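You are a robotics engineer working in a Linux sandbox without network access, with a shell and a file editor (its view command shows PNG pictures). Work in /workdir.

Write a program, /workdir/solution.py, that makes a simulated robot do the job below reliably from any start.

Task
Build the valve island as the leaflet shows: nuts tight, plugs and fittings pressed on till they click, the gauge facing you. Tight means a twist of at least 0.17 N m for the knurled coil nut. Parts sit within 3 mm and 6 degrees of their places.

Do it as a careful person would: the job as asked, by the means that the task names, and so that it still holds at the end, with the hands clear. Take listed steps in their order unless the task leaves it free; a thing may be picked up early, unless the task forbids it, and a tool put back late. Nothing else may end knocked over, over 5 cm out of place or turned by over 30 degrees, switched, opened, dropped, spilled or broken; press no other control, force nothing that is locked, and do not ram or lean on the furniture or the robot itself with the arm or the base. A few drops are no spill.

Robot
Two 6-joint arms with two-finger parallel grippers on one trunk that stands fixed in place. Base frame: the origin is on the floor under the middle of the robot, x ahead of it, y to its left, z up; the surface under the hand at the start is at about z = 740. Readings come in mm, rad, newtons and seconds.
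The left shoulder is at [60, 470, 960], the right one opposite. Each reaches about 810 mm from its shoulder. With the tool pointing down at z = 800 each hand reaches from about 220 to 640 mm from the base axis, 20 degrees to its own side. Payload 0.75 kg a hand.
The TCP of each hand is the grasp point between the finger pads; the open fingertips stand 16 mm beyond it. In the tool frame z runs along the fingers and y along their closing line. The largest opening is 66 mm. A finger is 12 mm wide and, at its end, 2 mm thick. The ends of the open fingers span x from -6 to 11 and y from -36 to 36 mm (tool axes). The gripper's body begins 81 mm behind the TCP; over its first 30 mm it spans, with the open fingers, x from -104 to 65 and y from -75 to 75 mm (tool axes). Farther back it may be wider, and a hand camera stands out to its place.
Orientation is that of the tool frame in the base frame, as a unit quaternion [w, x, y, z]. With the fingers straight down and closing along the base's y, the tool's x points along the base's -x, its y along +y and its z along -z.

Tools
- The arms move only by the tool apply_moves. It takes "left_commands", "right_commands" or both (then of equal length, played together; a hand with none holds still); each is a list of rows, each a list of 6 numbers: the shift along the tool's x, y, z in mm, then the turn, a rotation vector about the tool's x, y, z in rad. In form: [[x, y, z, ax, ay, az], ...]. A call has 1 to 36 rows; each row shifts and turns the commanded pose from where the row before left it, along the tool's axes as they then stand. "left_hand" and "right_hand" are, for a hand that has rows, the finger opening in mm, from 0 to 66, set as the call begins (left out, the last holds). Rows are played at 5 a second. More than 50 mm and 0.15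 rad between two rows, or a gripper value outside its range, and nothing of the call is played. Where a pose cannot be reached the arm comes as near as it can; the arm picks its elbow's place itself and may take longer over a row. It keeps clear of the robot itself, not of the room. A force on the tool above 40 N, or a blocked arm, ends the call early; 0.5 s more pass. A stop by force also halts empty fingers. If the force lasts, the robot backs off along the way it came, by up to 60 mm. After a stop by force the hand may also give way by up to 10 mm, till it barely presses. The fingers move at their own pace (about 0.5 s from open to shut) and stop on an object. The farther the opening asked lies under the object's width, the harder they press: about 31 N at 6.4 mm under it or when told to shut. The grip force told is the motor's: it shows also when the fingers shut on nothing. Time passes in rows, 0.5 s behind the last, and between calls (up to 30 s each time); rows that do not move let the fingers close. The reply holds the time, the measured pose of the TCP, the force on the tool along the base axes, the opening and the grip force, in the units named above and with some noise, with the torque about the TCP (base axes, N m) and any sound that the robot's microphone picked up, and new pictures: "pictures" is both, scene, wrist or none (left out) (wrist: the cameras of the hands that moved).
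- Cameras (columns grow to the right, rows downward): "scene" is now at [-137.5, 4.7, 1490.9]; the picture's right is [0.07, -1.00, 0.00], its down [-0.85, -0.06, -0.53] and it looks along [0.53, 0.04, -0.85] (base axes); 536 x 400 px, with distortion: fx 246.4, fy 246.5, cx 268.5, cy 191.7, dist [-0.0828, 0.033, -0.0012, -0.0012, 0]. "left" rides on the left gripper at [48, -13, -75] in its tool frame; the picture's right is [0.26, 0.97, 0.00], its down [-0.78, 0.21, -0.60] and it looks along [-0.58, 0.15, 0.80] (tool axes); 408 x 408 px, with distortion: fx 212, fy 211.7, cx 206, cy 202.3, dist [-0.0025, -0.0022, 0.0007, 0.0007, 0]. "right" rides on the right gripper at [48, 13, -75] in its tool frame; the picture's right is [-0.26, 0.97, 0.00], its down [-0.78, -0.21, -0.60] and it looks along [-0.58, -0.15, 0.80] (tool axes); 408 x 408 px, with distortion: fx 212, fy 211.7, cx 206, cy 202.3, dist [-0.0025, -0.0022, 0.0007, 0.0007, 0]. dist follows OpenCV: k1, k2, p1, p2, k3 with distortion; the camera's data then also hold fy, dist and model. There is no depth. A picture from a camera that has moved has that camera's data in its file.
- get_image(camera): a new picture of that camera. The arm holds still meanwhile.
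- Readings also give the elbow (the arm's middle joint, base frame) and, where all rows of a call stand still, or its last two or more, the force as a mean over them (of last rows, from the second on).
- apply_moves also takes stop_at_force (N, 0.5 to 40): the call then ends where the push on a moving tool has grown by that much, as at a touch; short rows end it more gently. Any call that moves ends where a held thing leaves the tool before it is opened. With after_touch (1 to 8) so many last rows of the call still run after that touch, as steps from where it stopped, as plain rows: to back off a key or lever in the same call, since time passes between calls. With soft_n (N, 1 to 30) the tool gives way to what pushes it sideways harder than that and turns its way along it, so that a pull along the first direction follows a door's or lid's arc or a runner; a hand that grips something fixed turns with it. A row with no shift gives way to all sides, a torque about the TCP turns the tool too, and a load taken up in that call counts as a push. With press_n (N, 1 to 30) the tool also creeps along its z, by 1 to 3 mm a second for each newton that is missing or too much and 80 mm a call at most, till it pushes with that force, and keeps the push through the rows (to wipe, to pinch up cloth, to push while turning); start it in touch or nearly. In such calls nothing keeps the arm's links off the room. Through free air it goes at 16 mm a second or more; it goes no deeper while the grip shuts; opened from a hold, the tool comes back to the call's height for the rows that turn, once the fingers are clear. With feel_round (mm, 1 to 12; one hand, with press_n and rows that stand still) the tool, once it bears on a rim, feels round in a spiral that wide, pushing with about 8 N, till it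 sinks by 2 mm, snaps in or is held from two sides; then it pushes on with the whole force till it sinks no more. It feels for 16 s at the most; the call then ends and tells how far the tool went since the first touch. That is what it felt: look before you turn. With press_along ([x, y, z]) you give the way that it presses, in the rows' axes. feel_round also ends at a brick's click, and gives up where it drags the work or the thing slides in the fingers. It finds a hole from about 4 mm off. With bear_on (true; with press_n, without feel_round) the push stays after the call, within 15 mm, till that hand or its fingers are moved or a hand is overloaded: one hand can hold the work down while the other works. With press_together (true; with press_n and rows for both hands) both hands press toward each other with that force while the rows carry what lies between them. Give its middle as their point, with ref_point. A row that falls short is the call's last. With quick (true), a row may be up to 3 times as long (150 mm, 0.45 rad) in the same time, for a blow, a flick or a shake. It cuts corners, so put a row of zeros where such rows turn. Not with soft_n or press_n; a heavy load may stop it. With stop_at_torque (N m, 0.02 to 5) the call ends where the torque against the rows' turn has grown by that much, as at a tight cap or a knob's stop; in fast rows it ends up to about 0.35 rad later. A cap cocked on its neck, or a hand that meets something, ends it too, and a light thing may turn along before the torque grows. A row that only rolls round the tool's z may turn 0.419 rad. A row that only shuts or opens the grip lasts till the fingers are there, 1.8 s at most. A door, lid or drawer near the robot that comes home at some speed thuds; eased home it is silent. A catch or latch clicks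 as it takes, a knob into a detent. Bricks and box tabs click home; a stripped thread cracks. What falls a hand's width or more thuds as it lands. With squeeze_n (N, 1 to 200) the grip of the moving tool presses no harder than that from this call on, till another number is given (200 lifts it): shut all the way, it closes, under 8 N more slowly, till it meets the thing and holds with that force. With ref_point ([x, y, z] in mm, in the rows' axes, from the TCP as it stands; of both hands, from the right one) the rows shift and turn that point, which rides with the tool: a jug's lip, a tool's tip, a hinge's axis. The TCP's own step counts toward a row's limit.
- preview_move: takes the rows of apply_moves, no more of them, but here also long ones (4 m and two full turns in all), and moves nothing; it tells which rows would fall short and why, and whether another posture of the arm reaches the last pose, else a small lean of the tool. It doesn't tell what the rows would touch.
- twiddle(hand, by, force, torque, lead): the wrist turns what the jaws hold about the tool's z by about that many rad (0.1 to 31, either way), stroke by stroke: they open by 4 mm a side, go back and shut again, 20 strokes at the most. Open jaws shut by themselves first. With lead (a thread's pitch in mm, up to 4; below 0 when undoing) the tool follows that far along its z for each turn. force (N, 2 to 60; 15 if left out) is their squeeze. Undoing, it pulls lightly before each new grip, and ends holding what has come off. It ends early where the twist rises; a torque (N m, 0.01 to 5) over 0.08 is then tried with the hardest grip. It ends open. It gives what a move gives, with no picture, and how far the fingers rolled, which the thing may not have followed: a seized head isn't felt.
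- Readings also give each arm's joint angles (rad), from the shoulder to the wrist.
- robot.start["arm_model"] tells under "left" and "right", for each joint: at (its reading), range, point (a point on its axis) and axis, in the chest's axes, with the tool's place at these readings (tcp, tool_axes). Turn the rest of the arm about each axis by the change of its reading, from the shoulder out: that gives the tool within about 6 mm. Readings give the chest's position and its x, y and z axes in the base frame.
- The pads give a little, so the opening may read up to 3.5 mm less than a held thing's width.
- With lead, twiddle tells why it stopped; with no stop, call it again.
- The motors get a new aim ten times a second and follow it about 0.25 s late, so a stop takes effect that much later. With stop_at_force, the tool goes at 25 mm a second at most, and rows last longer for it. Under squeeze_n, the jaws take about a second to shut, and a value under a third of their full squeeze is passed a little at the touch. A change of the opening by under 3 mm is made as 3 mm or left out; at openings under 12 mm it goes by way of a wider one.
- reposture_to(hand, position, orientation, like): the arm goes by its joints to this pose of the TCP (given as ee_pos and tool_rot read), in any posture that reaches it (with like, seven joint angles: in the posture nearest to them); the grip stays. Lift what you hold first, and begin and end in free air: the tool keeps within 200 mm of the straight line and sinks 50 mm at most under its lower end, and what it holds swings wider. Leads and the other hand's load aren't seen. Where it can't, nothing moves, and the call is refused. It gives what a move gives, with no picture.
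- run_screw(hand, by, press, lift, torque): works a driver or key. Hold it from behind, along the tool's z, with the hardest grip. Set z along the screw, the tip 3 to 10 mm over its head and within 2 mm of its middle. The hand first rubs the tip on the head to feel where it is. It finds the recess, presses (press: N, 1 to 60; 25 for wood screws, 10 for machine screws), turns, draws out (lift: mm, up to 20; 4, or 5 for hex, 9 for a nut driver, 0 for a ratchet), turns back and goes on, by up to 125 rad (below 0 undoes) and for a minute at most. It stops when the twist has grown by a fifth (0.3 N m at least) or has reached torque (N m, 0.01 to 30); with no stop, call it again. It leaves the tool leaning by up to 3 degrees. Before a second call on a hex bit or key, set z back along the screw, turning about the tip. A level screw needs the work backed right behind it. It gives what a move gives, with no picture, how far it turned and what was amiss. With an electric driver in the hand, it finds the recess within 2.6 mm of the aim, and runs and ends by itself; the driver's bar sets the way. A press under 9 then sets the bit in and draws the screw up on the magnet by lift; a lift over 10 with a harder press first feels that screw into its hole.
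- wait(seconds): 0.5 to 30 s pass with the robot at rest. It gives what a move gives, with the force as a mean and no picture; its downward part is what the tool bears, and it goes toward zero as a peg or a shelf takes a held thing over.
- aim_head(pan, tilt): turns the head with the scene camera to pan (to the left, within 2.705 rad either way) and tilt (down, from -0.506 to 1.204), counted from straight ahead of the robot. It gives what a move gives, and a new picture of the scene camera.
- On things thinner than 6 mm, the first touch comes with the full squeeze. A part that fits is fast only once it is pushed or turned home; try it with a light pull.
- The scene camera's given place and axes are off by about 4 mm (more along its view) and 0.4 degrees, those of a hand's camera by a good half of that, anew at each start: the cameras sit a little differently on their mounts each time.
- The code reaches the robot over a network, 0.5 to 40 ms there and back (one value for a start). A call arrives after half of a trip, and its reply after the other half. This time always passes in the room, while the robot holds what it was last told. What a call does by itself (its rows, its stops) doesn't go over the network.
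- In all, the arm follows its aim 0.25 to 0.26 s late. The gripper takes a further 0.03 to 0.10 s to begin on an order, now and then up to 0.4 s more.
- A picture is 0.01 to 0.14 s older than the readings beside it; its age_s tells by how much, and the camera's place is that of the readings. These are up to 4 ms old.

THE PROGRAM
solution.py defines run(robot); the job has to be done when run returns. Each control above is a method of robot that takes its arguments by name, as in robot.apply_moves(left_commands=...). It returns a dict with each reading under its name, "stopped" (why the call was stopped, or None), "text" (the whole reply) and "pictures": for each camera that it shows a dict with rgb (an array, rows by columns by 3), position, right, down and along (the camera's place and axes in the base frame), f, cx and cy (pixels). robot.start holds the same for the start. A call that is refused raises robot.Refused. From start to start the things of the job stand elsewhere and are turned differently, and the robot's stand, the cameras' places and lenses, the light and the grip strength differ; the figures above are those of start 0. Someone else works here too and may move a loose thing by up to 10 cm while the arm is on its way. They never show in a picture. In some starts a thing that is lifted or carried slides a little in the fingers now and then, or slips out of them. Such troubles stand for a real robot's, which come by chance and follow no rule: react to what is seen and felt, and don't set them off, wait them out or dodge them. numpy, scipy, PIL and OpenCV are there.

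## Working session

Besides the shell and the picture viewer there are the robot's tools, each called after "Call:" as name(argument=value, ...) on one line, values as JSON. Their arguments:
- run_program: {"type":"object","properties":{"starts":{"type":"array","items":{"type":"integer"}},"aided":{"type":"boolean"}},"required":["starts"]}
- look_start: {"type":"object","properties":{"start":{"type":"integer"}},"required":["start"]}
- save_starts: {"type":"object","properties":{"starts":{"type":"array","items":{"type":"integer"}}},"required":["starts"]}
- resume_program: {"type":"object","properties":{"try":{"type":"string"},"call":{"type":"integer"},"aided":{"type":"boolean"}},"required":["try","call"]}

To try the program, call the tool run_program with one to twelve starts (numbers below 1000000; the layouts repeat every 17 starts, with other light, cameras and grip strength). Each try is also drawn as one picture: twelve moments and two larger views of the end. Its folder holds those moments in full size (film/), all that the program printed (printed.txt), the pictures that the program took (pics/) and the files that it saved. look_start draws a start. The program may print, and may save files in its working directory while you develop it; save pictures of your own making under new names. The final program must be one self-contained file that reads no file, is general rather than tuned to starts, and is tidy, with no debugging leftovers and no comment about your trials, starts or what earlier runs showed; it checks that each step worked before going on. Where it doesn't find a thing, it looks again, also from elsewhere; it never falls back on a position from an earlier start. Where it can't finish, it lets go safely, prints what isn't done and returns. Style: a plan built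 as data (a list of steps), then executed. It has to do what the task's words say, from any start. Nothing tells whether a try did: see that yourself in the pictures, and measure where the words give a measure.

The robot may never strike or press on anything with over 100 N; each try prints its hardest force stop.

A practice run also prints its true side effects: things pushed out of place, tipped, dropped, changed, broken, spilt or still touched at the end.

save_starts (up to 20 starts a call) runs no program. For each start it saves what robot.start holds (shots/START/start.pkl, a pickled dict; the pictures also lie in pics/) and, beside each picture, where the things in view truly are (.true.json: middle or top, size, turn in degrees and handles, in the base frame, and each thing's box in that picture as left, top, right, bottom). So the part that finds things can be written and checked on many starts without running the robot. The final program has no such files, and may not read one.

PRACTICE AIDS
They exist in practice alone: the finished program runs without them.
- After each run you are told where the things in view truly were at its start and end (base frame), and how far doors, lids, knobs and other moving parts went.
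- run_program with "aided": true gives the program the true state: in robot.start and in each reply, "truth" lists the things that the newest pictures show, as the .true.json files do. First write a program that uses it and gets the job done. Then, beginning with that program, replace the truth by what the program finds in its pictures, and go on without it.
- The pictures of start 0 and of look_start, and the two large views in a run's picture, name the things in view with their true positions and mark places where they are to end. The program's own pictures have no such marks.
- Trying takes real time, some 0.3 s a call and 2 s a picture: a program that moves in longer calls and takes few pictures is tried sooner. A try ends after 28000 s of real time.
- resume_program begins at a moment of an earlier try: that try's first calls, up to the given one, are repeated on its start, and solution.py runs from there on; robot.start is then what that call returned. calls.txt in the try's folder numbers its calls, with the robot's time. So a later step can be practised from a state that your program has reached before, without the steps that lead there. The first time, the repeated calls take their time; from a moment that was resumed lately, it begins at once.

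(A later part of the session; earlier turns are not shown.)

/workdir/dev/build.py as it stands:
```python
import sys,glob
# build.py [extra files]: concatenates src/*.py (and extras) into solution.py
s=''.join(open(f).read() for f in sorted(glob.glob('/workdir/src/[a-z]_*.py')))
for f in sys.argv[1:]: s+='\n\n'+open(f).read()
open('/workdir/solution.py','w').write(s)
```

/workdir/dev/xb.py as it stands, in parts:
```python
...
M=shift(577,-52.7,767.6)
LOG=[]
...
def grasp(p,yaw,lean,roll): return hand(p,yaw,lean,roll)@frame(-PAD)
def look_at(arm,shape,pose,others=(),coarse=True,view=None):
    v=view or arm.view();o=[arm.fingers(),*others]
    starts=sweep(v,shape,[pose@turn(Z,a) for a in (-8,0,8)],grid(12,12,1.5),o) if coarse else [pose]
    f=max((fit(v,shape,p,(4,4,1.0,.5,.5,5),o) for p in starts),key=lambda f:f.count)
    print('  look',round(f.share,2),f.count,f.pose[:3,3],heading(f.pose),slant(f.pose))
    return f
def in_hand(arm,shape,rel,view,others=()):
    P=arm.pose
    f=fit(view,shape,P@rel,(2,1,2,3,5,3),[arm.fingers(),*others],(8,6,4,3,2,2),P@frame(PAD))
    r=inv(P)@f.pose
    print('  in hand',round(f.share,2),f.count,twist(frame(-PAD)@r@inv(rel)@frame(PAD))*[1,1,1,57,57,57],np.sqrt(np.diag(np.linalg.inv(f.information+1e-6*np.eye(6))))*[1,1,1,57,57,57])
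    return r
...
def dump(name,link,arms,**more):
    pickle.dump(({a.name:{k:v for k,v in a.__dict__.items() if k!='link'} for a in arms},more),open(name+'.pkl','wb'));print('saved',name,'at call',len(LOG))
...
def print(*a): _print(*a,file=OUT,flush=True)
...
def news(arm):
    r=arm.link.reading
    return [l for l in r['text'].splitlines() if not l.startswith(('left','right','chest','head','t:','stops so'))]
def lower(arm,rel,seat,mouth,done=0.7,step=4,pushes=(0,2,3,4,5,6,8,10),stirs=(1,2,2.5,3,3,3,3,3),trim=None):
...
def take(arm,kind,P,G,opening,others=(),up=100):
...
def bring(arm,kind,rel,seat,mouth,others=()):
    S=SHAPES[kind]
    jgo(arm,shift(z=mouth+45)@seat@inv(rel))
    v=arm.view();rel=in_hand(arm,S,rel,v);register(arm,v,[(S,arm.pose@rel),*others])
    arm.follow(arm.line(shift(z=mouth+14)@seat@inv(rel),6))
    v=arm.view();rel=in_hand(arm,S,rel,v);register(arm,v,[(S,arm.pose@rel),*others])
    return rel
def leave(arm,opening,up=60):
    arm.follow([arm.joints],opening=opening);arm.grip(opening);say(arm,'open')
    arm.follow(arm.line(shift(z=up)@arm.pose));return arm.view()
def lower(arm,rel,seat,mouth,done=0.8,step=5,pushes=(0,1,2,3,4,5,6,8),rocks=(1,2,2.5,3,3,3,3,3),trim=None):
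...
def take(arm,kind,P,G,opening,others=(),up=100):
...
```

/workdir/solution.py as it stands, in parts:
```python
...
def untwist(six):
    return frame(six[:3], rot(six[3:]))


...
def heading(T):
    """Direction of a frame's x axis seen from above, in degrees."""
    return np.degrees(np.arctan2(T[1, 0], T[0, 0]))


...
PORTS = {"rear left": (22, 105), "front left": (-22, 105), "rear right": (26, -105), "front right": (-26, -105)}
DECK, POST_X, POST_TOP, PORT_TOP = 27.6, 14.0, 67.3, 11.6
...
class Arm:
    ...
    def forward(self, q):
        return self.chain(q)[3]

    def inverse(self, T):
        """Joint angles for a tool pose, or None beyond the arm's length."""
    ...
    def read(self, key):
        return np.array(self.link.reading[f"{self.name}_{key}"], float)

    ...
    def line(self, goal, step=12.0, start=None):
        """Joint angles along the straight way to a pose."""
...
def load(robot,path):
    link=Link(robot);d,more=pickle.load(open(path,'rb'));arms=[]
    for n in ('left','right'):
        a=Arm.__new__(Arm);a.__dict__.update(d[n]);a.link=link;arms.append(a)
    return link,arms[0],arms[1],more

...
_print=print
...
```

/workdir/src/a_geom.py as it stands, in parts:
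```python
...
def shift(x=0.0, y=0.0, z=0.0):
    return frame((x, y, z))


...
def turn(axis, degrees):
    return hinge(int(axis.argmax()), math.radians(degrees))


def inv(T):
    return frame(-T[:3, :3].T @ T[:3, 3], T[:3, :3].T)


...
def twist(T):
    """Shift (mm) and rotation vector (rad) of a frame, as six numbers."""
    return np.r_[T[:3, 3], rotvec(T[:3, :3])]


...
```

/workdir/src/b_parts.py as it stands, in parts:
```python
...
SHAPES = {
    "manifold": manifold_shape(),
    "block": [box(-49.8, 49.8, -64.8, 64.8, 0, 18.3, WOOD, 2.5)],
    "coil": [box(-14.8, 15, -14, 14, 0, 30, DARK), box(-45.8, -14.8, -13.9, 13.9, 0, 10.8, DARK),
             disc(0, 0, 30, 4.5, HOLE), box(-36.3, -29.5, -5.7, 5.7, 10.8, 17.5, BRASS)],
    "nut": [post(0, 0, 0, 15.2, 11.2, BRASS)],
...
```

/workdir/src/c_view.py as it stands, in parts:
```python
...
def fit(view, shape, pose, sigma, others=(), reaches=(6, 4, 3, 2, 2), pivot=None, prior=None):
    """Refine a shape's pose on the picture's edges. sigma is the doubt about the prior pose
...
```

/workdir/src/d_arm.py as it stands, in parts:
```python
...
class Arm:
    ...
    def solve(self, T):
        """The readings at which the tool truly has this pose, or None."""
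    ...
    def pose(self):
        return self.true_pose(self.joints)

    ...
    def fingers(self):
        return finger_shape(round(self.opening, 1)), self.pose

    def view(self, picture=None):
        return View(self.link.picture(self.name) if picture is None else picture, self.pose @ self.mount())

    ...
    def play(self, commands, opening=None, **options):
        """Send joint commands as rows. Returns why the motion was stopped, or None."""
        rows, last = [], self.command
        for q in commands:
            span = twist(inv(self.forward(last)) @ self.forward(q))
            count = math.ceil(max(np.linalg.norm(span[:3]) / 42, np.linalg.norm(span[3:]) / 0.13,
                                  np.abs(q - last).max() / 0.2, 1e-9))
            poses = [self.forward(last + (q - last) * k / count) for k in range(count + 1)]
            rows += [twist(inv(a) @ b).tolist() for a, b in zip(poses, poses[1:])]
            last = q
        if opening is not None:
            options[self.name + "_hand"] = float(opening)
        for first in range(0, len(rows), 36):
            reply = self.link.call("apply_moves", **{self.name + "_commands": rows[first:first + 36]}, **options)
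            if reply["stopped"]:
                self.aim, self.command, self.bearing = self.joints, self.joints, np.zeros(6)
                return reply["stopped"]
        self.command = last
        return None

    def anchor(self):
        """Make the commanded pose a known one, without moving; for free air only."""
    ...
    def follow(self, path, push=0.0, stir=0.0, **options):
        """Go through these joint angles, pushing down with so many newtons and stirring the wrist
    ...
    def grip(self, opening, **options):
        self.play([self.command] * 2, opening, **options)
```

```bash
cd /workdir && head -30 runs/018_start0/calls.txt | cut -c1-200; cat > tmp/t.py <<'E'
import os;os.chdir('/workdir/tmp')
exec(open('/workdir/solution.py').read())
st=pickle.load(open('/workdir/shots/0/start.pkl','rb'))
class Rb: start=st
link,L,R,more=load(Rb,'/workdir/runs/017_start0/s2.pkl')
log=pickle.load(open('/workdir/runs/018_start0/log.pkl','rb'))
C=R.forward(R.command)
for i,(tool,k,r) in enumerate(log):
    if tool!='apply_moves': continue
    for row in k['right_commands']: C=C@untwist(np.array(row))
    link.reading=r
    _print(i,len(k['right_commands']),k.get('right_hand'),r['t'],R.read('ee_pos')-C[:3,3],(R.joints-R.inverse(C))*1000)
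_print(log[-2][2]['text'])
E
python tmp/t.py
```

```text
1 0.8 s reposture_to
2 1.5 s reposture_to
3 9.3 s apply_moves
4 10.4 s apply_moves
5 10.4 s get_image
6 18.9 s apply_moves
7 20.8 s apply_moves
8 20.8 s get_image
9 29.4 s apply_moves
10 30.7 s apply_moves
11 30.7 s get_image
12 33.3 s apply_moves
13 34.4 s apply_moves
14 36.3 s apply_moves
15 36.3 s get_image
16 37.8 s apply_moves
17 39.1 s apply_moves
18 40.2 s apply_moves
19 40.3 s get_image
20 42.9 s apply_moves
21 42.9 s get_image
22 47.4 s apply_moves
23 47.4 s get_image
24 49.2 s apply_moves
25 49.2 s get_image
26 50.0 s apply_moves
27 52.6 s apply_moves
28 55.2 s apply_moves
29 57.7 s apply_moves
30 60.2 s apply_moves
0 7 None 220.1 [-0.39 -5.2  -9.48] [ -6.6   -5.04  35.05   3.53 -15.62   0.05]
1 2 32.0 221.0 [ -3.7   -4.29 -18.54] [-1.05 12.39 24.15  2.8  -2.02  3.05]
2 2 None 222.0 [ -3.21  -5.6  -31.38] [-3.   38.7   6.98 11.73  4.76 -7.11]
3 14 None 225.3 [ -6.31  -1.65 -15.99] [  4.39  -4.1   50.32   3.71 -16.98  -8.43]
5 2 0.0 226.5 [ -6.41  -1.55 -15.99] [  3.75  -0.62  43.22   3.6  -10.45  -8.43]
6 19 None 230.8 [ -2.47  -5.91 -13.2 ] [-3.65 -0.73 34.54  1.3  -4.91  7.1 ]
7 1 32.0 232.0 [ -2.54  -5.79 -14.77] [-2.62  4.37 29.24 -0.74 -0.86  9.1 ]
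8 19 None 236.4 [ -6.9   -0.74 -15.07] [  5.66  -1.88  42.25   0.15 -10.54  -2.46]
10 2 0.0 237.5 [ -6.1   -1.14 -15.17] [ 3.67  4.7  29.19 -1.65 -1.53 -3.46]
11 19 None 241.8 [ -1.87  -5.51 -11.92] [-4.3   0.6  27.75  5.21 -2.81 -2.87]
12 1 32.0 243.1 [ -1.84  -3.99 -14.79] [-3.68 11.44 14.23 11.22 -0.95 -2.87]
13 19 None 247.4 [ -7.2   -0.54 -14.89] [  7.56  -3.28  41.97  -8.77 -10.68   3.5 ]
15 2 0.0 248.5 [ -6.5   -1.34 -14.99] [ 5.9  -2.52 40.77 -8.67 -9.73  1.5 ]
16 19 None 252.9 [ -2.07  -5.91 -11.33] [-5.54 -6.17 38.82  6.75 -9.53 -3.39]
17 1 32.0 253.6 [ -3.34  -5.59 -14.8 ] [-1.96  1.77 33.8   0.58 -2.2   6.61]
18 19 None 257.9 [ -7.11  -1.24 -15.1 ] [  7.14  -6.47  48.52  -9.08 -14.15   4.01]
20 2 0.0 259.0 [ -6.61  -1.54 -14.9 ] [ 5.23 -0.91 36.89 -9.16 -5.04  4.01]
21 19 None 263.4 [ -2.48  -5.71 -11.04] [-3.78 -7.08 41.11  0.23 -9.1   0.73]
22 1 32.0 264.1 [ -3.15  -5.79 -15.7 ] [-2.32  7.85 22.47  6.95  6.55  2.73]
23 19 None 268.4 [ -7.22  -0.45 -14.71] [  7.95  -4.25  43.16  -9.57 -11.87   4.89]
25 2 0.0 269.6 [ -6.32  -0.95 -14.71] [  6.47  -2.4   39.73  -9.46 -10.78   2.89]
26 19 None 273.9 [ -2.18  -5.81 -11.13] [ -3.75  -7.24  43.17  -4.48 -11.66   5.35]
27 1 32.0 275.1 [ -3.46  -5.89 -14.49] [-1.59  2.43 31.12  0.63  2.26  7.35]
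28 19 None 279.5 [ -7.72  -1.15 -14.  ] [  6.83  -9.91  52.8   -4.14 -13.19  -5.74]
30 2 0.0 280.6 [ -6.52  -2.05 -14.3 ] [ 3.59 -2.68 39.78 -3.76 -4.25 -8.74]
31 19 None 285.0 [ -2.88  -5.81 -11.38] [ -3.    -8.72  46.26  -4.29 -11.34   7.26]
32 1 32.0 285.7 [ -3.46  -6.09 -14.54] [-1.74  2.49 30.61  1.61  3.77  7.26]
33 19 None 290.0 [ -7.83  -1.55 -13.84] [  5.54 -11.    55.6    0.99 -12.64  -8.65]
35 2 0.0 291.2 [ -6.53  -2.05 -13.54] [ 3.09 -4.97 43.35  0.96 -5.99 -8.65]
36 19 None 295.5 [ -2.39  -6.01 -10.25] [ -4.53 -10.66  45.56   0.93 -11.37   1.5 ]
37 1 32.0 296.7 [ -3.27  -5.   -13.82] [-0.44  3.75 28.17 -3.04  1.33  6.5 ]
38 19 None 301.1 [ -7.64  -0.55 -13.42] [  7.9   -7.25  44.52 -10.33  -9.08   2.1 ]
40 2 0.0 302.2 [ -6.34  -1.55 -13.52] [  5.56  -4.81  40.38 -10.33  -7.98   0.1 ]
41 19 None 306.6 [ -2.19  -5.91 -10.25] [-3.25 -6.19 37.87 -3.44 -5.51  3.97]
42 1 32.0 307.4 [ -2.87  -5.5  -13.12] [-2.43 -1.09 35.19 -0.62 -4.32  1.96]
43 19 None 311.7 [ -7.95  -0.66 -11.92] [  8.06 -13.46  53.17  -6.89 -13.37  -0.37]
45 2 0.0 312.9 [ -6.45  -2.06 -12.12] [ 4.05 -9.75 47.28 -3.63 -8.64 -7.37]
46 19 None 317.4 [-2.69 -5.71 -9.22] [-1.94 -9.03 40.79 -6.48 -4.81 11.08]
47 1 32.0 318.6 [ -3.57  -5.4  -13.38] [-0.78  0.76 31.71 -0.9   1.72  8.08]
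48 19 None 323.0 [ -7.84  -1.36 -12.79] [  6.02 -13.29  56.94   0.37 -13.68 -11.48]
50 2 0.0 324.1 [ -6.64  -1.86 -12.69] [  3.68  -7.57  45.73   0.31  -7.37 -11.48]
51 19 None 328.5 [-2.69 -6.01 -9.47] [ -2.55 -13.43  51.39 -10.59 -12.88  10.99]
52 1 32.0 329.3 [ -4.07  -5.7  -12.83] [-0.96 -6.26 43.96 -2.77 -4.43  7.99]
53 19 None 333.7 [ -8.15   0.04 -12.04] [  8.9  -10.48  47.32  -8.61 -10.22  -0.4 ]
55 2 0.0 334.9 [ -6.35  -1.36 -12.14] [ 5.13 -6.09 39.9  -6.84 -6.88 -2.4 ]
56 19 None 339.2 [-2.2  -5.91 -8.34] [ -4.19 -15.97  52.6   -6.1  -16.72   8.22]
57 1 32.0 340.0 [ -3.38  -4.6  -13.4 ] [ 0.27  0.77 34.75 -9.06 -4.73  8.22]
58 19 None 344.3 [ -8.06  -0.56 -12.2 ] [  7.95 -12.87  53.15  -5.34 -13.03  -3.63]
60 2 0.0 345.4 [ -6.26  -1.86 -11.9 ] [ 4.61 -9.48 45.92 -5.53 -9.69 -5.63]
61 19 None 349.8 [-2.61 -6.11 -8.29] [ -2.8  -16.1   53.49 -11.31 -14.16  11.42]
62 1 32.0 350.5 [ -3.79  -6.2  -12.15] [-0.68 -5.99 42.06 -6.55 -0.8  13.42]
63 19 None 354.8 [ -7.77  -0.47 -11.35] [  8.57 -10.81  44.09 -14.77  -7.15   4.16]
65 2 0.0 356.0 [ -6.67  -1.57 -11.45] [  5.78  -8.02  39.72 -12.77  -4.71   1.16]
66 19 None 360.3 [-2.11 -5.61 -8.15] [ -4.41 -14.75  48.9   -2.49 -15.26   2.17]
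67 1 32.0 361.6 [ -3.49  -5.   -12.21] [-1.06 -5.09 41.41 -4.58 -7.71  2.17]
68 19 None 365.9 [ -8.27  -1.77 -10.91] [  7.43 -20.23  61.53 -10.02 -13.26  -4.6 ]
70 2 0.0 367.1 [ -6.47  -2.37 -10.71] [  4.76 -13.9   49.32 -10.11  -8.76  -5.6 ]
71 19 None 371.4 [-3.41 -5.81 -7.15] [ -2.12 -17.84  50.97  -3.92  -8.4    1.64]
72 1 32.0 372.6 [ -4.69  -5.6  -11.71] [  1.55  -7.26  43.88 -10.02   0.2    8.64]
t: 371.4
left_ee_pos: [329.2, 326.0, 931.7]
left_tool_rot: [0.021, 0.962, -0.189, 0.195]
left_ft_force: [-0.1, 0.1, 0.0]
left_moment: [-0.03, -0.03, 0.02]
left_gripper_width: 40.1
left_gripper_force: 0.0
left_joint angles: [0.553, -0.297, 0.0, 2.384, -0.152, 0.677, -2.875]
left_elbow: [34.1, 486.0, 1263.9]
right_ee_pos: [586.5, -6.5, 848.9]
right_tool_rot: [0.394, -0.042, 0.918, 0.032]
right_ft_force: [-7.4, -10.7, 3.2]
right_moment: [0.22, 0.09, 0.05]
right_gripper_width: 22.0
right_gripper_force: 30.5
right_joint angles: [0.86, 1.087, 0.0, 0.688, -0.709, 0.84, 1.11]
right_elbow: [251.0, -248.0, 1046.9]
right joints allow a turn about the tool's z of: [1.92, -4.189]
chest position: [-0.1, 0.0, 960.1]
chest axes: [[1.0, 0.0, 0.0], [0.0, 1.0, 0.0], [0.0, 0.0, 1.0]]
head pan, tilt: [0.066, 1.011]
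```

```bash
cd /workdir && python - <<'E'
s=open('src/d_arm.py').read()
s=s.replace("np.linalg.norm(span[3:]) / 0.13,\n                                  np.abs(q - last).max() / 0.2, 1e-9))","np.linalg.norm(span[3:]) / 0.145,\n                                  np.abs(q - last).max() / 0.35, 1e-9))")
open('src/d_arm.py','w').write(s)
E
cat > dev/x7.py <<'E'
def run(robot):
    link,L,R,more=load(robot,'/workdir/runs/018_start0/s3.pkl');z=more['z']
    try:
        top=M@shift(14,55,56)
        placed=[(SHAPES['manifold'],M),(SHAPES['blue valve'],M@shift(14,55,0)),(SHAPES['coil'],M@shift(14,55,26))]
        def at(a,z): return top@shift(z=z)@turn(Z,a)@grasp((0,0,9),0,48,0)
        def tq(): 
            return (R.read('moment')+np.cross(R.pose[:3,3]-top[:3,3],R.read('ft_force'))/1000)[2]
        for k in range(24):
            if k%8==0: R.anchor()
            R.follow([R.aim]*2+[R.solve(at(a,z)) for a in np.linspace(8,76,10)[1:]],opening=34)
            v=R.view();f=fit(v,SHAPES['nut'],top@shift(z=z),(2,2,3,1,1,1),[R.fingers()]+placed)
            print('nut',k,round(f.share,2),f.count,(inv(top)@f.pose)[:3,3],'t',link.reading['t'],twist(inv(at(76,z))@R.pose)*[1,1,1,57,57,57],'tq',tq())
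            z=max(0,(inv(top)@f.pose)[2,3])
            R.follow([R.aim]*3+[R.solve(at(a,z)) for a in np.linspace(76,8,10)[1:]],opening=0)
            print('  turned',R.opening,twist(inv(at(8,z))@R.pose)*[1,1,1,57,57,57],R.read('moment'),R.read('ft_force'),'tq',tq(),news(R))
        R.grip(34)
        dump('s4',link,(L,R),z=z)
    except Exception as e:
        import traceback;print(traceback.format_exc())
    finally: pickle.dump(LOG,open('log.pkl','wb'))
E
python dev/build.py dev/xb.py dev/x7.py; tail -3 runs/018_start0/calls.txt; grep -n "^11[0-9] \|^13[0-9] " runs/017_start0/calls.txt | tail -12
```

```text
183 367.1 s apply_moves
184 371.4 s apply_moves
185 372.6 s apply_moves
110:110 215.6 s apply_moves
111:111 218.1 s apply_moves
112:112 218.2 s get_image
```

Call:
resume_program(try="runs/018_start0", call=185)

```text
start 0: the program ran to its end; ended at 552 s after 76 calls; force stops 0; side effects: none; picture: runs/019_start0/film.png
truly, at the start (base frame, mm): blue valve middle [379.0, 102.0, 753.0], turned -88.0 degrees; solenoid coil middle [624.0, 258.0, 755.0], turned -58.0 degrees; green valve middle [394.0, 237.0, 753.0], turned -106.0 degrees; solenoid coil middle [471.0, 71.0, 755.0], turned -78.0 degrees; red valve middle [377.0, 147.0, 753.0], turned -90.0 degrees; solenoid coil middle [585.0, 139.0, 755.0], turned -113.0 degrees; knurled coil nut middle [397.0, -220.0, 748.0], turned 121.0 degrees; coil plug middle [464.0, -199.0, 754.0], turned -125.0 degrees; knurled coil nut middle [477.0, -314.0, 748.0], turned 72.0 degrees; coil plug middle [527.0, -311.0, 754.0], turned -113.0 degrees; knurled coil nut middle [445.0, -249.0, 748.0], turned 88.0 degrees; coil plug middle [499.0, -247.0, 754.0], turned -75.0 degrees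; bronze silencer middle [605.0, -250.0, 770.0], turned -68.0 degrees; bronze silencer middle [631.0, -315.0, 770.0], turned -68.0 degrees; stem elbow middle [660.0, -235.0, 765.0], turned -68.0 degrees; pressure gauge middle [683.0, -294.0, 778.0], turned -68.0 degrees
truly, at the end (base frame, mm): blue valve middle [577.0, 3.0, 781.0], turned -90.0 degrees; solenoid coil middle [624.0, 258.0, 755.0], turned -58.0 degrees; green valve middle [394.0, 237.0, 753.0], turned -106.0 degrees; solenoid coil middle [576.0, 3.0, 809.0], turned -89.0 degrees; red valve middle [377.0, 147.0, 753.0], turned -90.0 degrees; solenoid coil middle [585.0, 139.0, 755.0], turned -113.0 degrees; knurled coil nut middle [591.0, 2.0, 832.0], turned 149.0 degrees; coil plug middle [464.0, -199.0, 754.0], turned -125.0 degrees; knurled coil nut middle [445.0, -249.0, 748.0], turned 88.0 degrees; coil plug middle [499.0, -247.0, 754.0], turned -75.0 degrees; bronze silencer middle [631.0, -315.0, 770.0], turned -68.0 degrees; stem elbow middle [660.0, -235.0, 765.0], turned -68.0 degrees; pressure gauge middle [683.0, -294.0, 778.0], turned -68.0 degrees; white star segment middle [483.0, 423.0, 746.0], turned -86.0 degrees; valve island leaflet middle [843.0, 79.0, 873.0], turned -81.0 degrees; fittings block middle [644.0, -272.0, 749.0], turned -68.0 degrees
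```

```bash
cd /workdir && cat runs/019_start0/out.txt | cut -c1-200
```

```text
nut 0 0.67 58 [-0.23  1.35  4.1 ] t 376.7 [ 1.5  -1.23 -0.91  0.59  0.21  0.26] tq -0.1704851272362517
  turned 22.2 [ 0.38 -0.28 -0.09  0.14  0.36  0.1 ] [0.14 0.05 0.07] [-10.2 -13.3   4. ] tq 0.157253337084985 []
nut 1 0.7 58 [-0.03  1.06  3.82] t 383.9 [ 1.68 -1.67 -0.44  0.5   0.12  0.31] tq -0.18456710226910827
  turned 22.2 [-0.3  -0.26 -0.37  0.04  0.39  0.15] [0.17 0.09 0.07] [-11.3 -13.8   4.2] tq 0.1567892143252902 []
nut 2 0.69 56 [-0.28  0.83  3.62] t 391.1 [ 1.34 -1.5  -0.08  0.17  0.04  0.13] tq -0.17373927937284434
  turned 22.2 [ 0.19 -0.06 -0.17 -0.01  0.18  0.29] [0.19 0.11 0.07] [-10.8 -12.8   2.9] tq 0.1546152603315916 []
nut 3 0.7 57 [-0.39  1.07  3.56] t 398.2 [ 0.48 -1.42 -0.14  0.23  0.18  0.07] tq -0.08109641506199415
  turned 22.2 [-0.94 -0.35 -0.19 -0.26  0.1   0.08] [0.11 0.1  0.03] [ -9.9 -11.8   2.7] tq 0.09710755554466965 []
nut 4 0.71 58 [-0.34  1.01  3.23] t 405.6 [ 1.18 -1.77 -0.98  0.39  0.39  0.27] tq -0.1332865303719717
  turned 22.2 [-0.49 -0.18 -0.75  0.09  0.27  0.11] [0.18 0.13 0.04] [-11.5 -13.3   4.5] tq 0.12571540064282388 []
nut 5 0.7 60 [0.09 1.36 2.51] t 413.1 [ 0.99 -1.69 -0.84  0.33  0.11  0.21] tq -0.18772692040354577
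  turned 22.2 [-0.66 -0.26 -1.15  0.05  0.43 -0.01] [0.15 0.03 0.08] [-12.1 -12.7   3.5] tq 0.16143877735396045 []
nut 6 0.69 60 [-0.22  1.17  2.56] t 420.7 [ 0.36 -1.75 -1.03  0.25  0.36  0.04] tq -0.12514959524435793
  turned 22.2 [-0.66 -0.21 -0.47 -0.11  0.37  0.17] [0.15 0.12 0.08] [-10.6 -13.5   3.4] tq 0.16405415581320457 []
nut 7 0.71 62 [-0.16  1.08  2.52] t 427.8 [ 0.93 -1.66 -0.55  0.31  0.39  0.1 ] tq -0.14823345355498388
  turned 22.2 [ 0.34 -0.09 -0.43 -0.1   0.28 -0.06] [0.18 0.07 0.1 ] [-10.9 -12.7   2.9] tq 0.1866559194878734 []
nut 8 0.72 63 [-0.54  1.62  1.92] t 435.9 [ 2.42 -1.24 -0.    0.47  0.17  0.3 ] tq -0.10831196232727218
  turned 22.2 [ 0.46 -0.16 -0.1  -0.3   0.46  0.2 ] [0.16 0.07 0.1 ] [-10.3 -12.6   2.8] tq 0.18387203800420693 []
nut 9 0.69 60 [0.25 1.36 1.75] t 443.2 [ 2.04 -2.18 -0.4   0.56  0.13  0.29] tq -0.1593020894162218
  turned 22.2 [ 0.21 -0.09  0.06 -0.4   0.09  0.28] [0.22 0.1  0.03] [ -9.8 -12.8   4.3] tq 0.11356286274932204 []
nut 10 0.7 61 [0.   1.61 1.52] t 450.6 [ 2.45 -1.47 -0.13  0.33 -0.02  0.04] tq -0.1494626632988012
  turned 22.2 [ 0.72 -0.29 -0.52 -0.19  0.33  0.22] [0.18 0.13 0.06] [-10.4 -12.7   3.9] tq 0.14833844194862414 []
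nut 11 0.69 60 [-0.06  1.56  1.45] t 457.7 [ 1.23 -1.66 -0.49  0.27  0.12  0.53] tq -0.14551891130777267
  turned 22.2 [-0.04 -0.23 -0.27 -0.11  0.27  0.12] [0.17 0.07 0.05] [-10.5 -12.3   3.7] tq 0.12826707622440145 []
nut 12 0.69 59 [-0.23  1.58  1.06] t 465.1 [ 2.41 -1.89 -0.33  0.26  0.01  0.17] tq -0.1461216020105478
  turned 22.2 [ 0.19 -0.08  0.06 -0.47  0.22  0.16] [0.22 0.11 0.04] [-10.1 -12.1   3.8] tq 0.11801529120300677 []
nut 13 0.77 67 [-0.37  1.34  1.  ] t 472.4 [ 0.98 -2.02 -0.71  0.11  0.16  0.28] tq -0.11125597059418739
  turned 22.0 [ 0.1  -0.29 -0.17 -0.31  0.2   0.16] [0.14 0.06 0.11] [-8.4 -9.6  2.7] tq 0.17038779237246082 []
nut 14 0.71 62 [-0.33  1.88  0.68] t 480.0 [ 1.11 -1.54 -0.36  0.22  0.09  0.18] tq -0.1326408401175913
  turned 22.2 [-0.67 -0.26 -0.28 -0.33 -0.02  0.27] [0.11 0.1  0.07] [ -9.9 -11.8   3. ] tq 0.1406721575158036 []
nut 15 0.7 61 [0.03 1.49 0.25] t 487.6 [-0.06 -1.81 -0.66  0.24  0.23  0.02] tq -0.14524334383235626
  turned 22.2 [-1.17 -0.2  -0.24 -0.06 -0.01 -0.45] [0.07 0.   0.39] [ -7.7 -11.8   3.4] tq 0.4601207577959316 []
nut 16 0.69 60 [-0.16  1.88  0.23] t 495.5 [ 1.93 -1.69 -0.46  0.49  0.07  0.16] tq -0.14916349698997777
  turned 22.2 [-0.61 -0.17  0.19 -0.49 -0.02 -0.51] [0.04 0.08 0.3 ] [ -7.5 -10.9   3.2] tq 0.3652038748279967 []
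nut 17 0.72 63 [-0.04  1.84  0.12] t 502.8 [ 1.22 -1.68 -0.06  0.5   0.12  0.24] tq -0.1313851289011172
  turned 22.2 [-1.13 -0.34  0.29 -0.3   0.02 -0.23] [-0.03  0.03  0.25] [-5.9 -8.3  1.6] tq 0.2950427272530923 []
nut 18 0.7 61 [ 0.03  1.45 -0.04] t 510.4 [ 0.44 -1.34 -0.87  0.04  0.11  0.23] tq -0.18202149483020746
  turned 22.2 [-1.34 -0.47 -0.08 -0.44 -0.07 -0.46] [-0.03  0.05  0.22] [-8.2 -9.5  2.6] tq 0.26965122649693535 []
nut 19 0.7 61 [0.18 1.68 0.21] t 517.8 [ 1.45 -1.61 -0.59  0.22  0.11  0.32] tq -0.12787713600407927
  turned 22.2 [-0.41 -0.27 -0.03 -0.55 -0.07 -0.29] [0.09 0.13 0.27] [ -7.2 -10.5   2.4] tq 0.3347604499428579 []
nut 20 0.71 60 [-0.17  1.76 -0.18] t 525.0 [ 1.4  -1.42 -0.29  0.59  0.24  0.2 ] tq -0.1418964035847588
  turned 22.2 [-1.66 -0.27  0.03 -0.03 -0.27  0.02] [-0.1  -0.07  0.27] [ -8.7 -11.6   1.9] tq 0.3315554925301945 []
nut 21 0.7 61 [-0.19  1.82  0.12] t 532.5 [ 0.6  -1.81 -0.42  0.36  0.26  0.15] tq -0.1506973503133368
  turned 22.2 [-1.18 -0.15 -0.43 -0.1   0.11 -0.09] [0.02 0.1  0.25] [-6.6 -8.8  2.5] tq 0.30278729479866945 []
nut 22 0.67 58 [0.21 1.73 0.33] t 540.0 [ 0.92 -2.4  -1.33  0.31  0.13  0.3 ] tq -0.16020363168476753
  turned 22.2 [-1.45 -0.25 -0.08 -0.33  0.11 -0.17] [0.02 0.02 0.16] [-5.9 -9.5  3.2] tq 0.2138078583594269 []
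nut 23 0.7 61 [-0.01  1.78 -0.2 ] t 547.4 [ 1.06 -1.25 -0.7   0.65  0.13  0.12] tq -0.14025512437940177
  turned 22.2 [-1.65 -0.52 -0.51 -0.26 -0.06  0.12] [0.1  0.02 0.23] [ -7.3 -11.2   2. ] tq 0.29257488580020935 []
saved s4 at call 76
```

```bash
cd /workdir && cat > dev/x8.py <<'E'
def run(robot):
    link,L,R,more=load(robot,'/workdir/runs/019_start0/s4.pkl');z=0
    try:
        top=M@shift(14,55,56)
        placed=[(SHAPES['blue valve'],M@shift(14,55,0)),(SHAPES['coil'],M@shift(14,55,26)),(SHAPES['nut'],top)]
        def at(a,z): return top@shift(z=z)@turn(Z,a)@grasp((0,0,9),0,48,0)
        def tq(): 
            return (R.read('moment')+np.cross(R.pose[:3,3]-top[:3,3],R.read('ft_force'))/1000)[2]
        for lim in (.15,.2,.25,.3):
            R.anchor()
            R.follow([R.solve(at(a,z)) for a in np.linspace(heading(R.pose@inv(grasp((0,0,9),0,48,0))),76,10)[1:]])
            R.follow([R.aim]*3+[R.solve(at(a,z)) for a in np.linspace(76,8,12)[1:]],opening=0,stop_at_torque=lim)
            print('  turned',lim,heading(R.pose@inv(grasp((0,0,9),0,48,0))),R.read('moment'),R.read('ft_force'),'tq',tq(),news(R))
            R.grip(34)
        R.follow(R.line(shift(z=50)@R.pose));R.anchor()
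        seat=M@shift(14-32.5,55,26+10.8)
        rel=take(R,'plug',shift(464,-199,740)@turn(Z,-35)@shift(5),grasp((0,0,17),0,51,180),34,up=120)
        rel=bring(R,'plug',rel,seat,6.7,placed)
        dump('p',link,(L,R),rel=rel,seat=seat)
        print(lower(R,rel,seat,6.7,done=-1,pushes=(0,2,4,6,9,12,15,18,21),rocks=(1,1.5,1.5,1.5,1,1,1,1,1)))
        v=R.view();in_hand(R,SHAPES['plug'],rel,v)
        v=leave(R,36,50);look_at(R,SHAPES['plug'],seat,[(SHAPES['manifold'],M)]+placed,False,v);placed.append((SHAPES['plug'],seat))
        R.follow(R.line(shift(z=40)@R.pose));R.anchor()
        B=shift(644,-272,747)@turn(Z,22)
        blk=[(SHAPES['block'],B@shift(z=-7))]
        for kind,src,port,G,op in (('gauge',(28,-35),'rear right',grasp((0,0,42),0,35,180),54),('elbow',(28,35),'front right',grasp((0,0,27),75,35,180),28)):
            seat=M@shift(*PORTS[port],PORT_TOP-11)
            if kind=='gauge': G=grasp((0,0,44),88,40,180);op=34
            if kind=='elbow': G=grasp((0,0,27),88,40,180)
            rel=take(R,kind,B@shift(*src),G,op,blk,up=110)
            rel=bring(R,kind,rel,seat,11,placed)
            dump(kind,link,(L,R),rel=rel,seat=seat)
            print(lower(R,rel,seat,11,done=-2,pushes=(0,2,4,6,9,12,15,18,21),rocks=(1,1.5,1.5,1.5,1,1,1,1,1)))
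            v=R.view();in_hand(R,SHAPES[kind],rel,v)
            v=leave(R,op,50);look_at(R,SHAPES[kind],seat,[(SHAPES['manifold'],M)]+placed,False,v);placed.append((SHAPES[kind],seat))
            R.follow(R.line(shift(z=40)@R.pose));R.anchor()
        dump('s5',link,(L,R))
    except Exception as e:
        import traceback;print(traceback.format_exc())
    finally: pickle.dump(LOG,open('log.pkl','wb'))
E
python dev/build.py dev/xb.py dev/x8.py && python - <<'E'
import os;os.chdir('/workdir/tmp')
exec(open('/workdir/solution.py').read())
st=pickle.load(open('/workdir/shots/0/start.pkl','rb'))
class Rb: start=st
link,L,R,more=load(Rb,'/workdir/runs/019_start0/s4.pkl')
G=grasp((0,0,17),0,51,180)
_print(R.solve(shift(464,-199,740)@turn(Z,-35)@shift(5)@G),R.solve(M@shift(14-32.5,55,26+10.8)@G))
B=shift(644,-272,747)@turn(Z,22)
for src,port in (((28,-35),'rear right'),((28,35),'front right')):
  for az in (0,45,88):
   for lean in (30,40,50):
    G=grasp((0,0,40),az,lean,180)
    _print(port,az,lean,R.solve(B@shift(*src)@G),R.solve(M@shift(*PORTS[port],0)@G))
E
```

```text
[ 0.91  0.83  1.61 -1.08  1.06 -0.82] [ 0.94  1.09  0.79 -0.91  0.92 -1.69]
rear right 0 30 [0.24 0.9  1.12 0.15 0.62 2.95] [ 0.61  0.85  1.15 -0.4   0.77 -2.24]
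rear right 0 40 [0.23 0.84 1.32 0.34 0.31 2.76] [ 0.64  0.8   1.32 -0.76  0.6  -1.89]
rear right 0 50 [0.22 0.83 1.46 1.74 0.13 1.36] [ 0.67  0.8   1.44 -1.25  0.55 -1.4 ]
rear right 45 30 [0.12 1.12 0.67 0.53 1.13 1.95] [0.45 0.8  1.24 0.31 0.63 2.65]
rear right 45 40 [0.07 1.07 0.85 0.78 1.01 1.73] [0.43 0.75 1.42 0.67 0.38 2.29]
rear right 45 50 [0.03 1.07 0.95 1.04 0.97 1.49] [0.41 0.74 1.55 1.57 0.29 1.39]
rear right 88 30 None [0.35 1.03 0.78 0.56 1.18 1.81]
rear right 88 40 None [0.3  1.01 0.9  0.78 1.11 1.62]
rear right 88 50 None [0.25 1.02 0.97 1.01 1.09 1.43]
front right 0 30 [ 0.37  0.88  1.15  0.04  0.6  -3.13] [ 0.67  0.71  1.41 -0.5   0.68 -2.08]
front right 0 40 [ 0.37  0.83  1.35  0.04  0.28 -3.13] [ 0.71  0.69  1.55 -0.91  0.57 -1.66]
front right 0 50 [0.37 0.81 1.49 3.13 0.05 0.06] [ 0.75  0.7   1.64 -1.4   0.58 -1.17]
front right 45 30 [0.23 1.04 0.84 0.53 1.   2.02] [0.5  0.66 1.51 0.33 0.5  2.66]
front right 45 40 [0.19 1.   1.   0.8  0.88 1.76] [0.48 0.63 1.66 0.86 0.27 2.12]
front right 45 50 [0.15 1.   1.1  1.11 0.84 1.47] [0.47 0.63 1.78 2.08 0.28 0.9 ]
front right 88 30 None [0.38 0.82 1.19 0.62 0.99 1.72]
front right 88 40 None [0.33 0.82 1.28 0.87 0.95 1.49]
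front right 88 50 None [0.28 0.85 1.33 1.12 0.98 1.26]
```

```bash
cd /workdir && python - <<'E'
s=open('dev/x8.py').read()
s=s.replace("            if kind=='gauge': G=grasp((0,0,44),88,40,180);op=34\n            if kind=='elbow': G=grasp((0,0,27),88,40,180)\n","")
s=s.replace("grasp((0,0,42),0,35,180),54","grasp((0,0,42),0,30,0),54").replace("grasp((0,0,27),75,35,180),28","grasp((0,-7,27),0,30,0),42")
open('dev/x8.py','w').write(s)
E
python dev/build.py dev/xb.py dev/x8.py
```

```text
(no output)
```

Call:
resume_program(try="runs/019_start0", call=261)

```text
start 0: the program ran to its end; ended at 784 s after 132 calls; force stops 0; side effects: none; picture: runs/020_start0/film.png
truly, at the start (base frame, mm): blue valve middle [379.0, 102.0, 753.0], turned -88.0 degrees; solenoid coil middle [624.0, 258.0, 755.0], turned -58.0 degrees; green valve middle [394.0, 237.0, 753.0], turned -106.0 degrees; solenoid coil middle [471.0, 71.0, 755.0], turned -78.0 degrees; red valve middle [377.0, 147.0, 753.0], turned -90.0 degrees; solenoid coil middle [585.0, 139.0, 755.0], turned -113.0 degrees; knurled coil nut middle [397.0, -220.0, 748.0], turned 121.0 degrees; coil plug middle [464.0, -199.0, 754.0], turned -125.0 degrees; knurled coil nut middle [477.0, -314.0, 748.0], turned 72.0 degrees; coil plug middle [527.0, -311.0, 754.0], turned -113.0 degrees; knurled coil nut middle [445.0, -249.0, 748.0], turned 88.0 degrees; coil plug middle [499.0, -247.0, 754.0], turned -75.0 degrees; bronze silencer middle [605.0, -250.0, 770.0], turned -68.0 degrees; bronze silencer middle [631.0, -315.0, 770.0], turned -68.0 degrees; stem elbow middle [660.0, -235.0, 765.0], turned -68.0 degrees; pressure gauge middle [683.0, -294.0, 778.0], turned -68.0 degrees
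truly, at the end (base frame, mm): blue valve middle [577.0, 3.0, 781.0], turned -91.0 degrees; solenoid coil middle [624.0, 258.0, 755.0], turned -58.0 degrees; green valve middle [394.0, 237.0, 753.0], turned -106.0 degrees; solenoid coil middle [576.0, 3.0, 809.0], turned -89.0 degrees; red valve middle [377.0, 147.0, 753.0], turned -90.0 degrees; solenoid coil middle [585.0, 139.0, 755.0], turned -113.0 degrees; knurled coil nut middle [591.0, 2.0, 832.0], turned 149.0 degrees; coil plug middle [553.0, 2.0, 819.0], turned -89.0 degrees; knurled coil nut middle [477.0, -314.0, 748.0], turned 72.0 degrees; coil plug middle [527.0, -311.0, 754.0], turned -113.0 degrees; knurled coil nut middle [445.0, -249.0, 748.0], turned 88.0 degrees; coil plug middle [499.0, -247.0, 754.0], turned -75.0 degrees; bronze silencer middle [605.0, -249.0, 770.0], turned -68.0 degrees; bronze silencer middle [631.0, -315.0, 770.0], turned -68.0 degrees; stem elbow middle [551.0, -164.0, 786.0], turned -92.0 degrees; pressure gauge middle [603.0, -157.0, 800.0], turned -90.0 degrees
```

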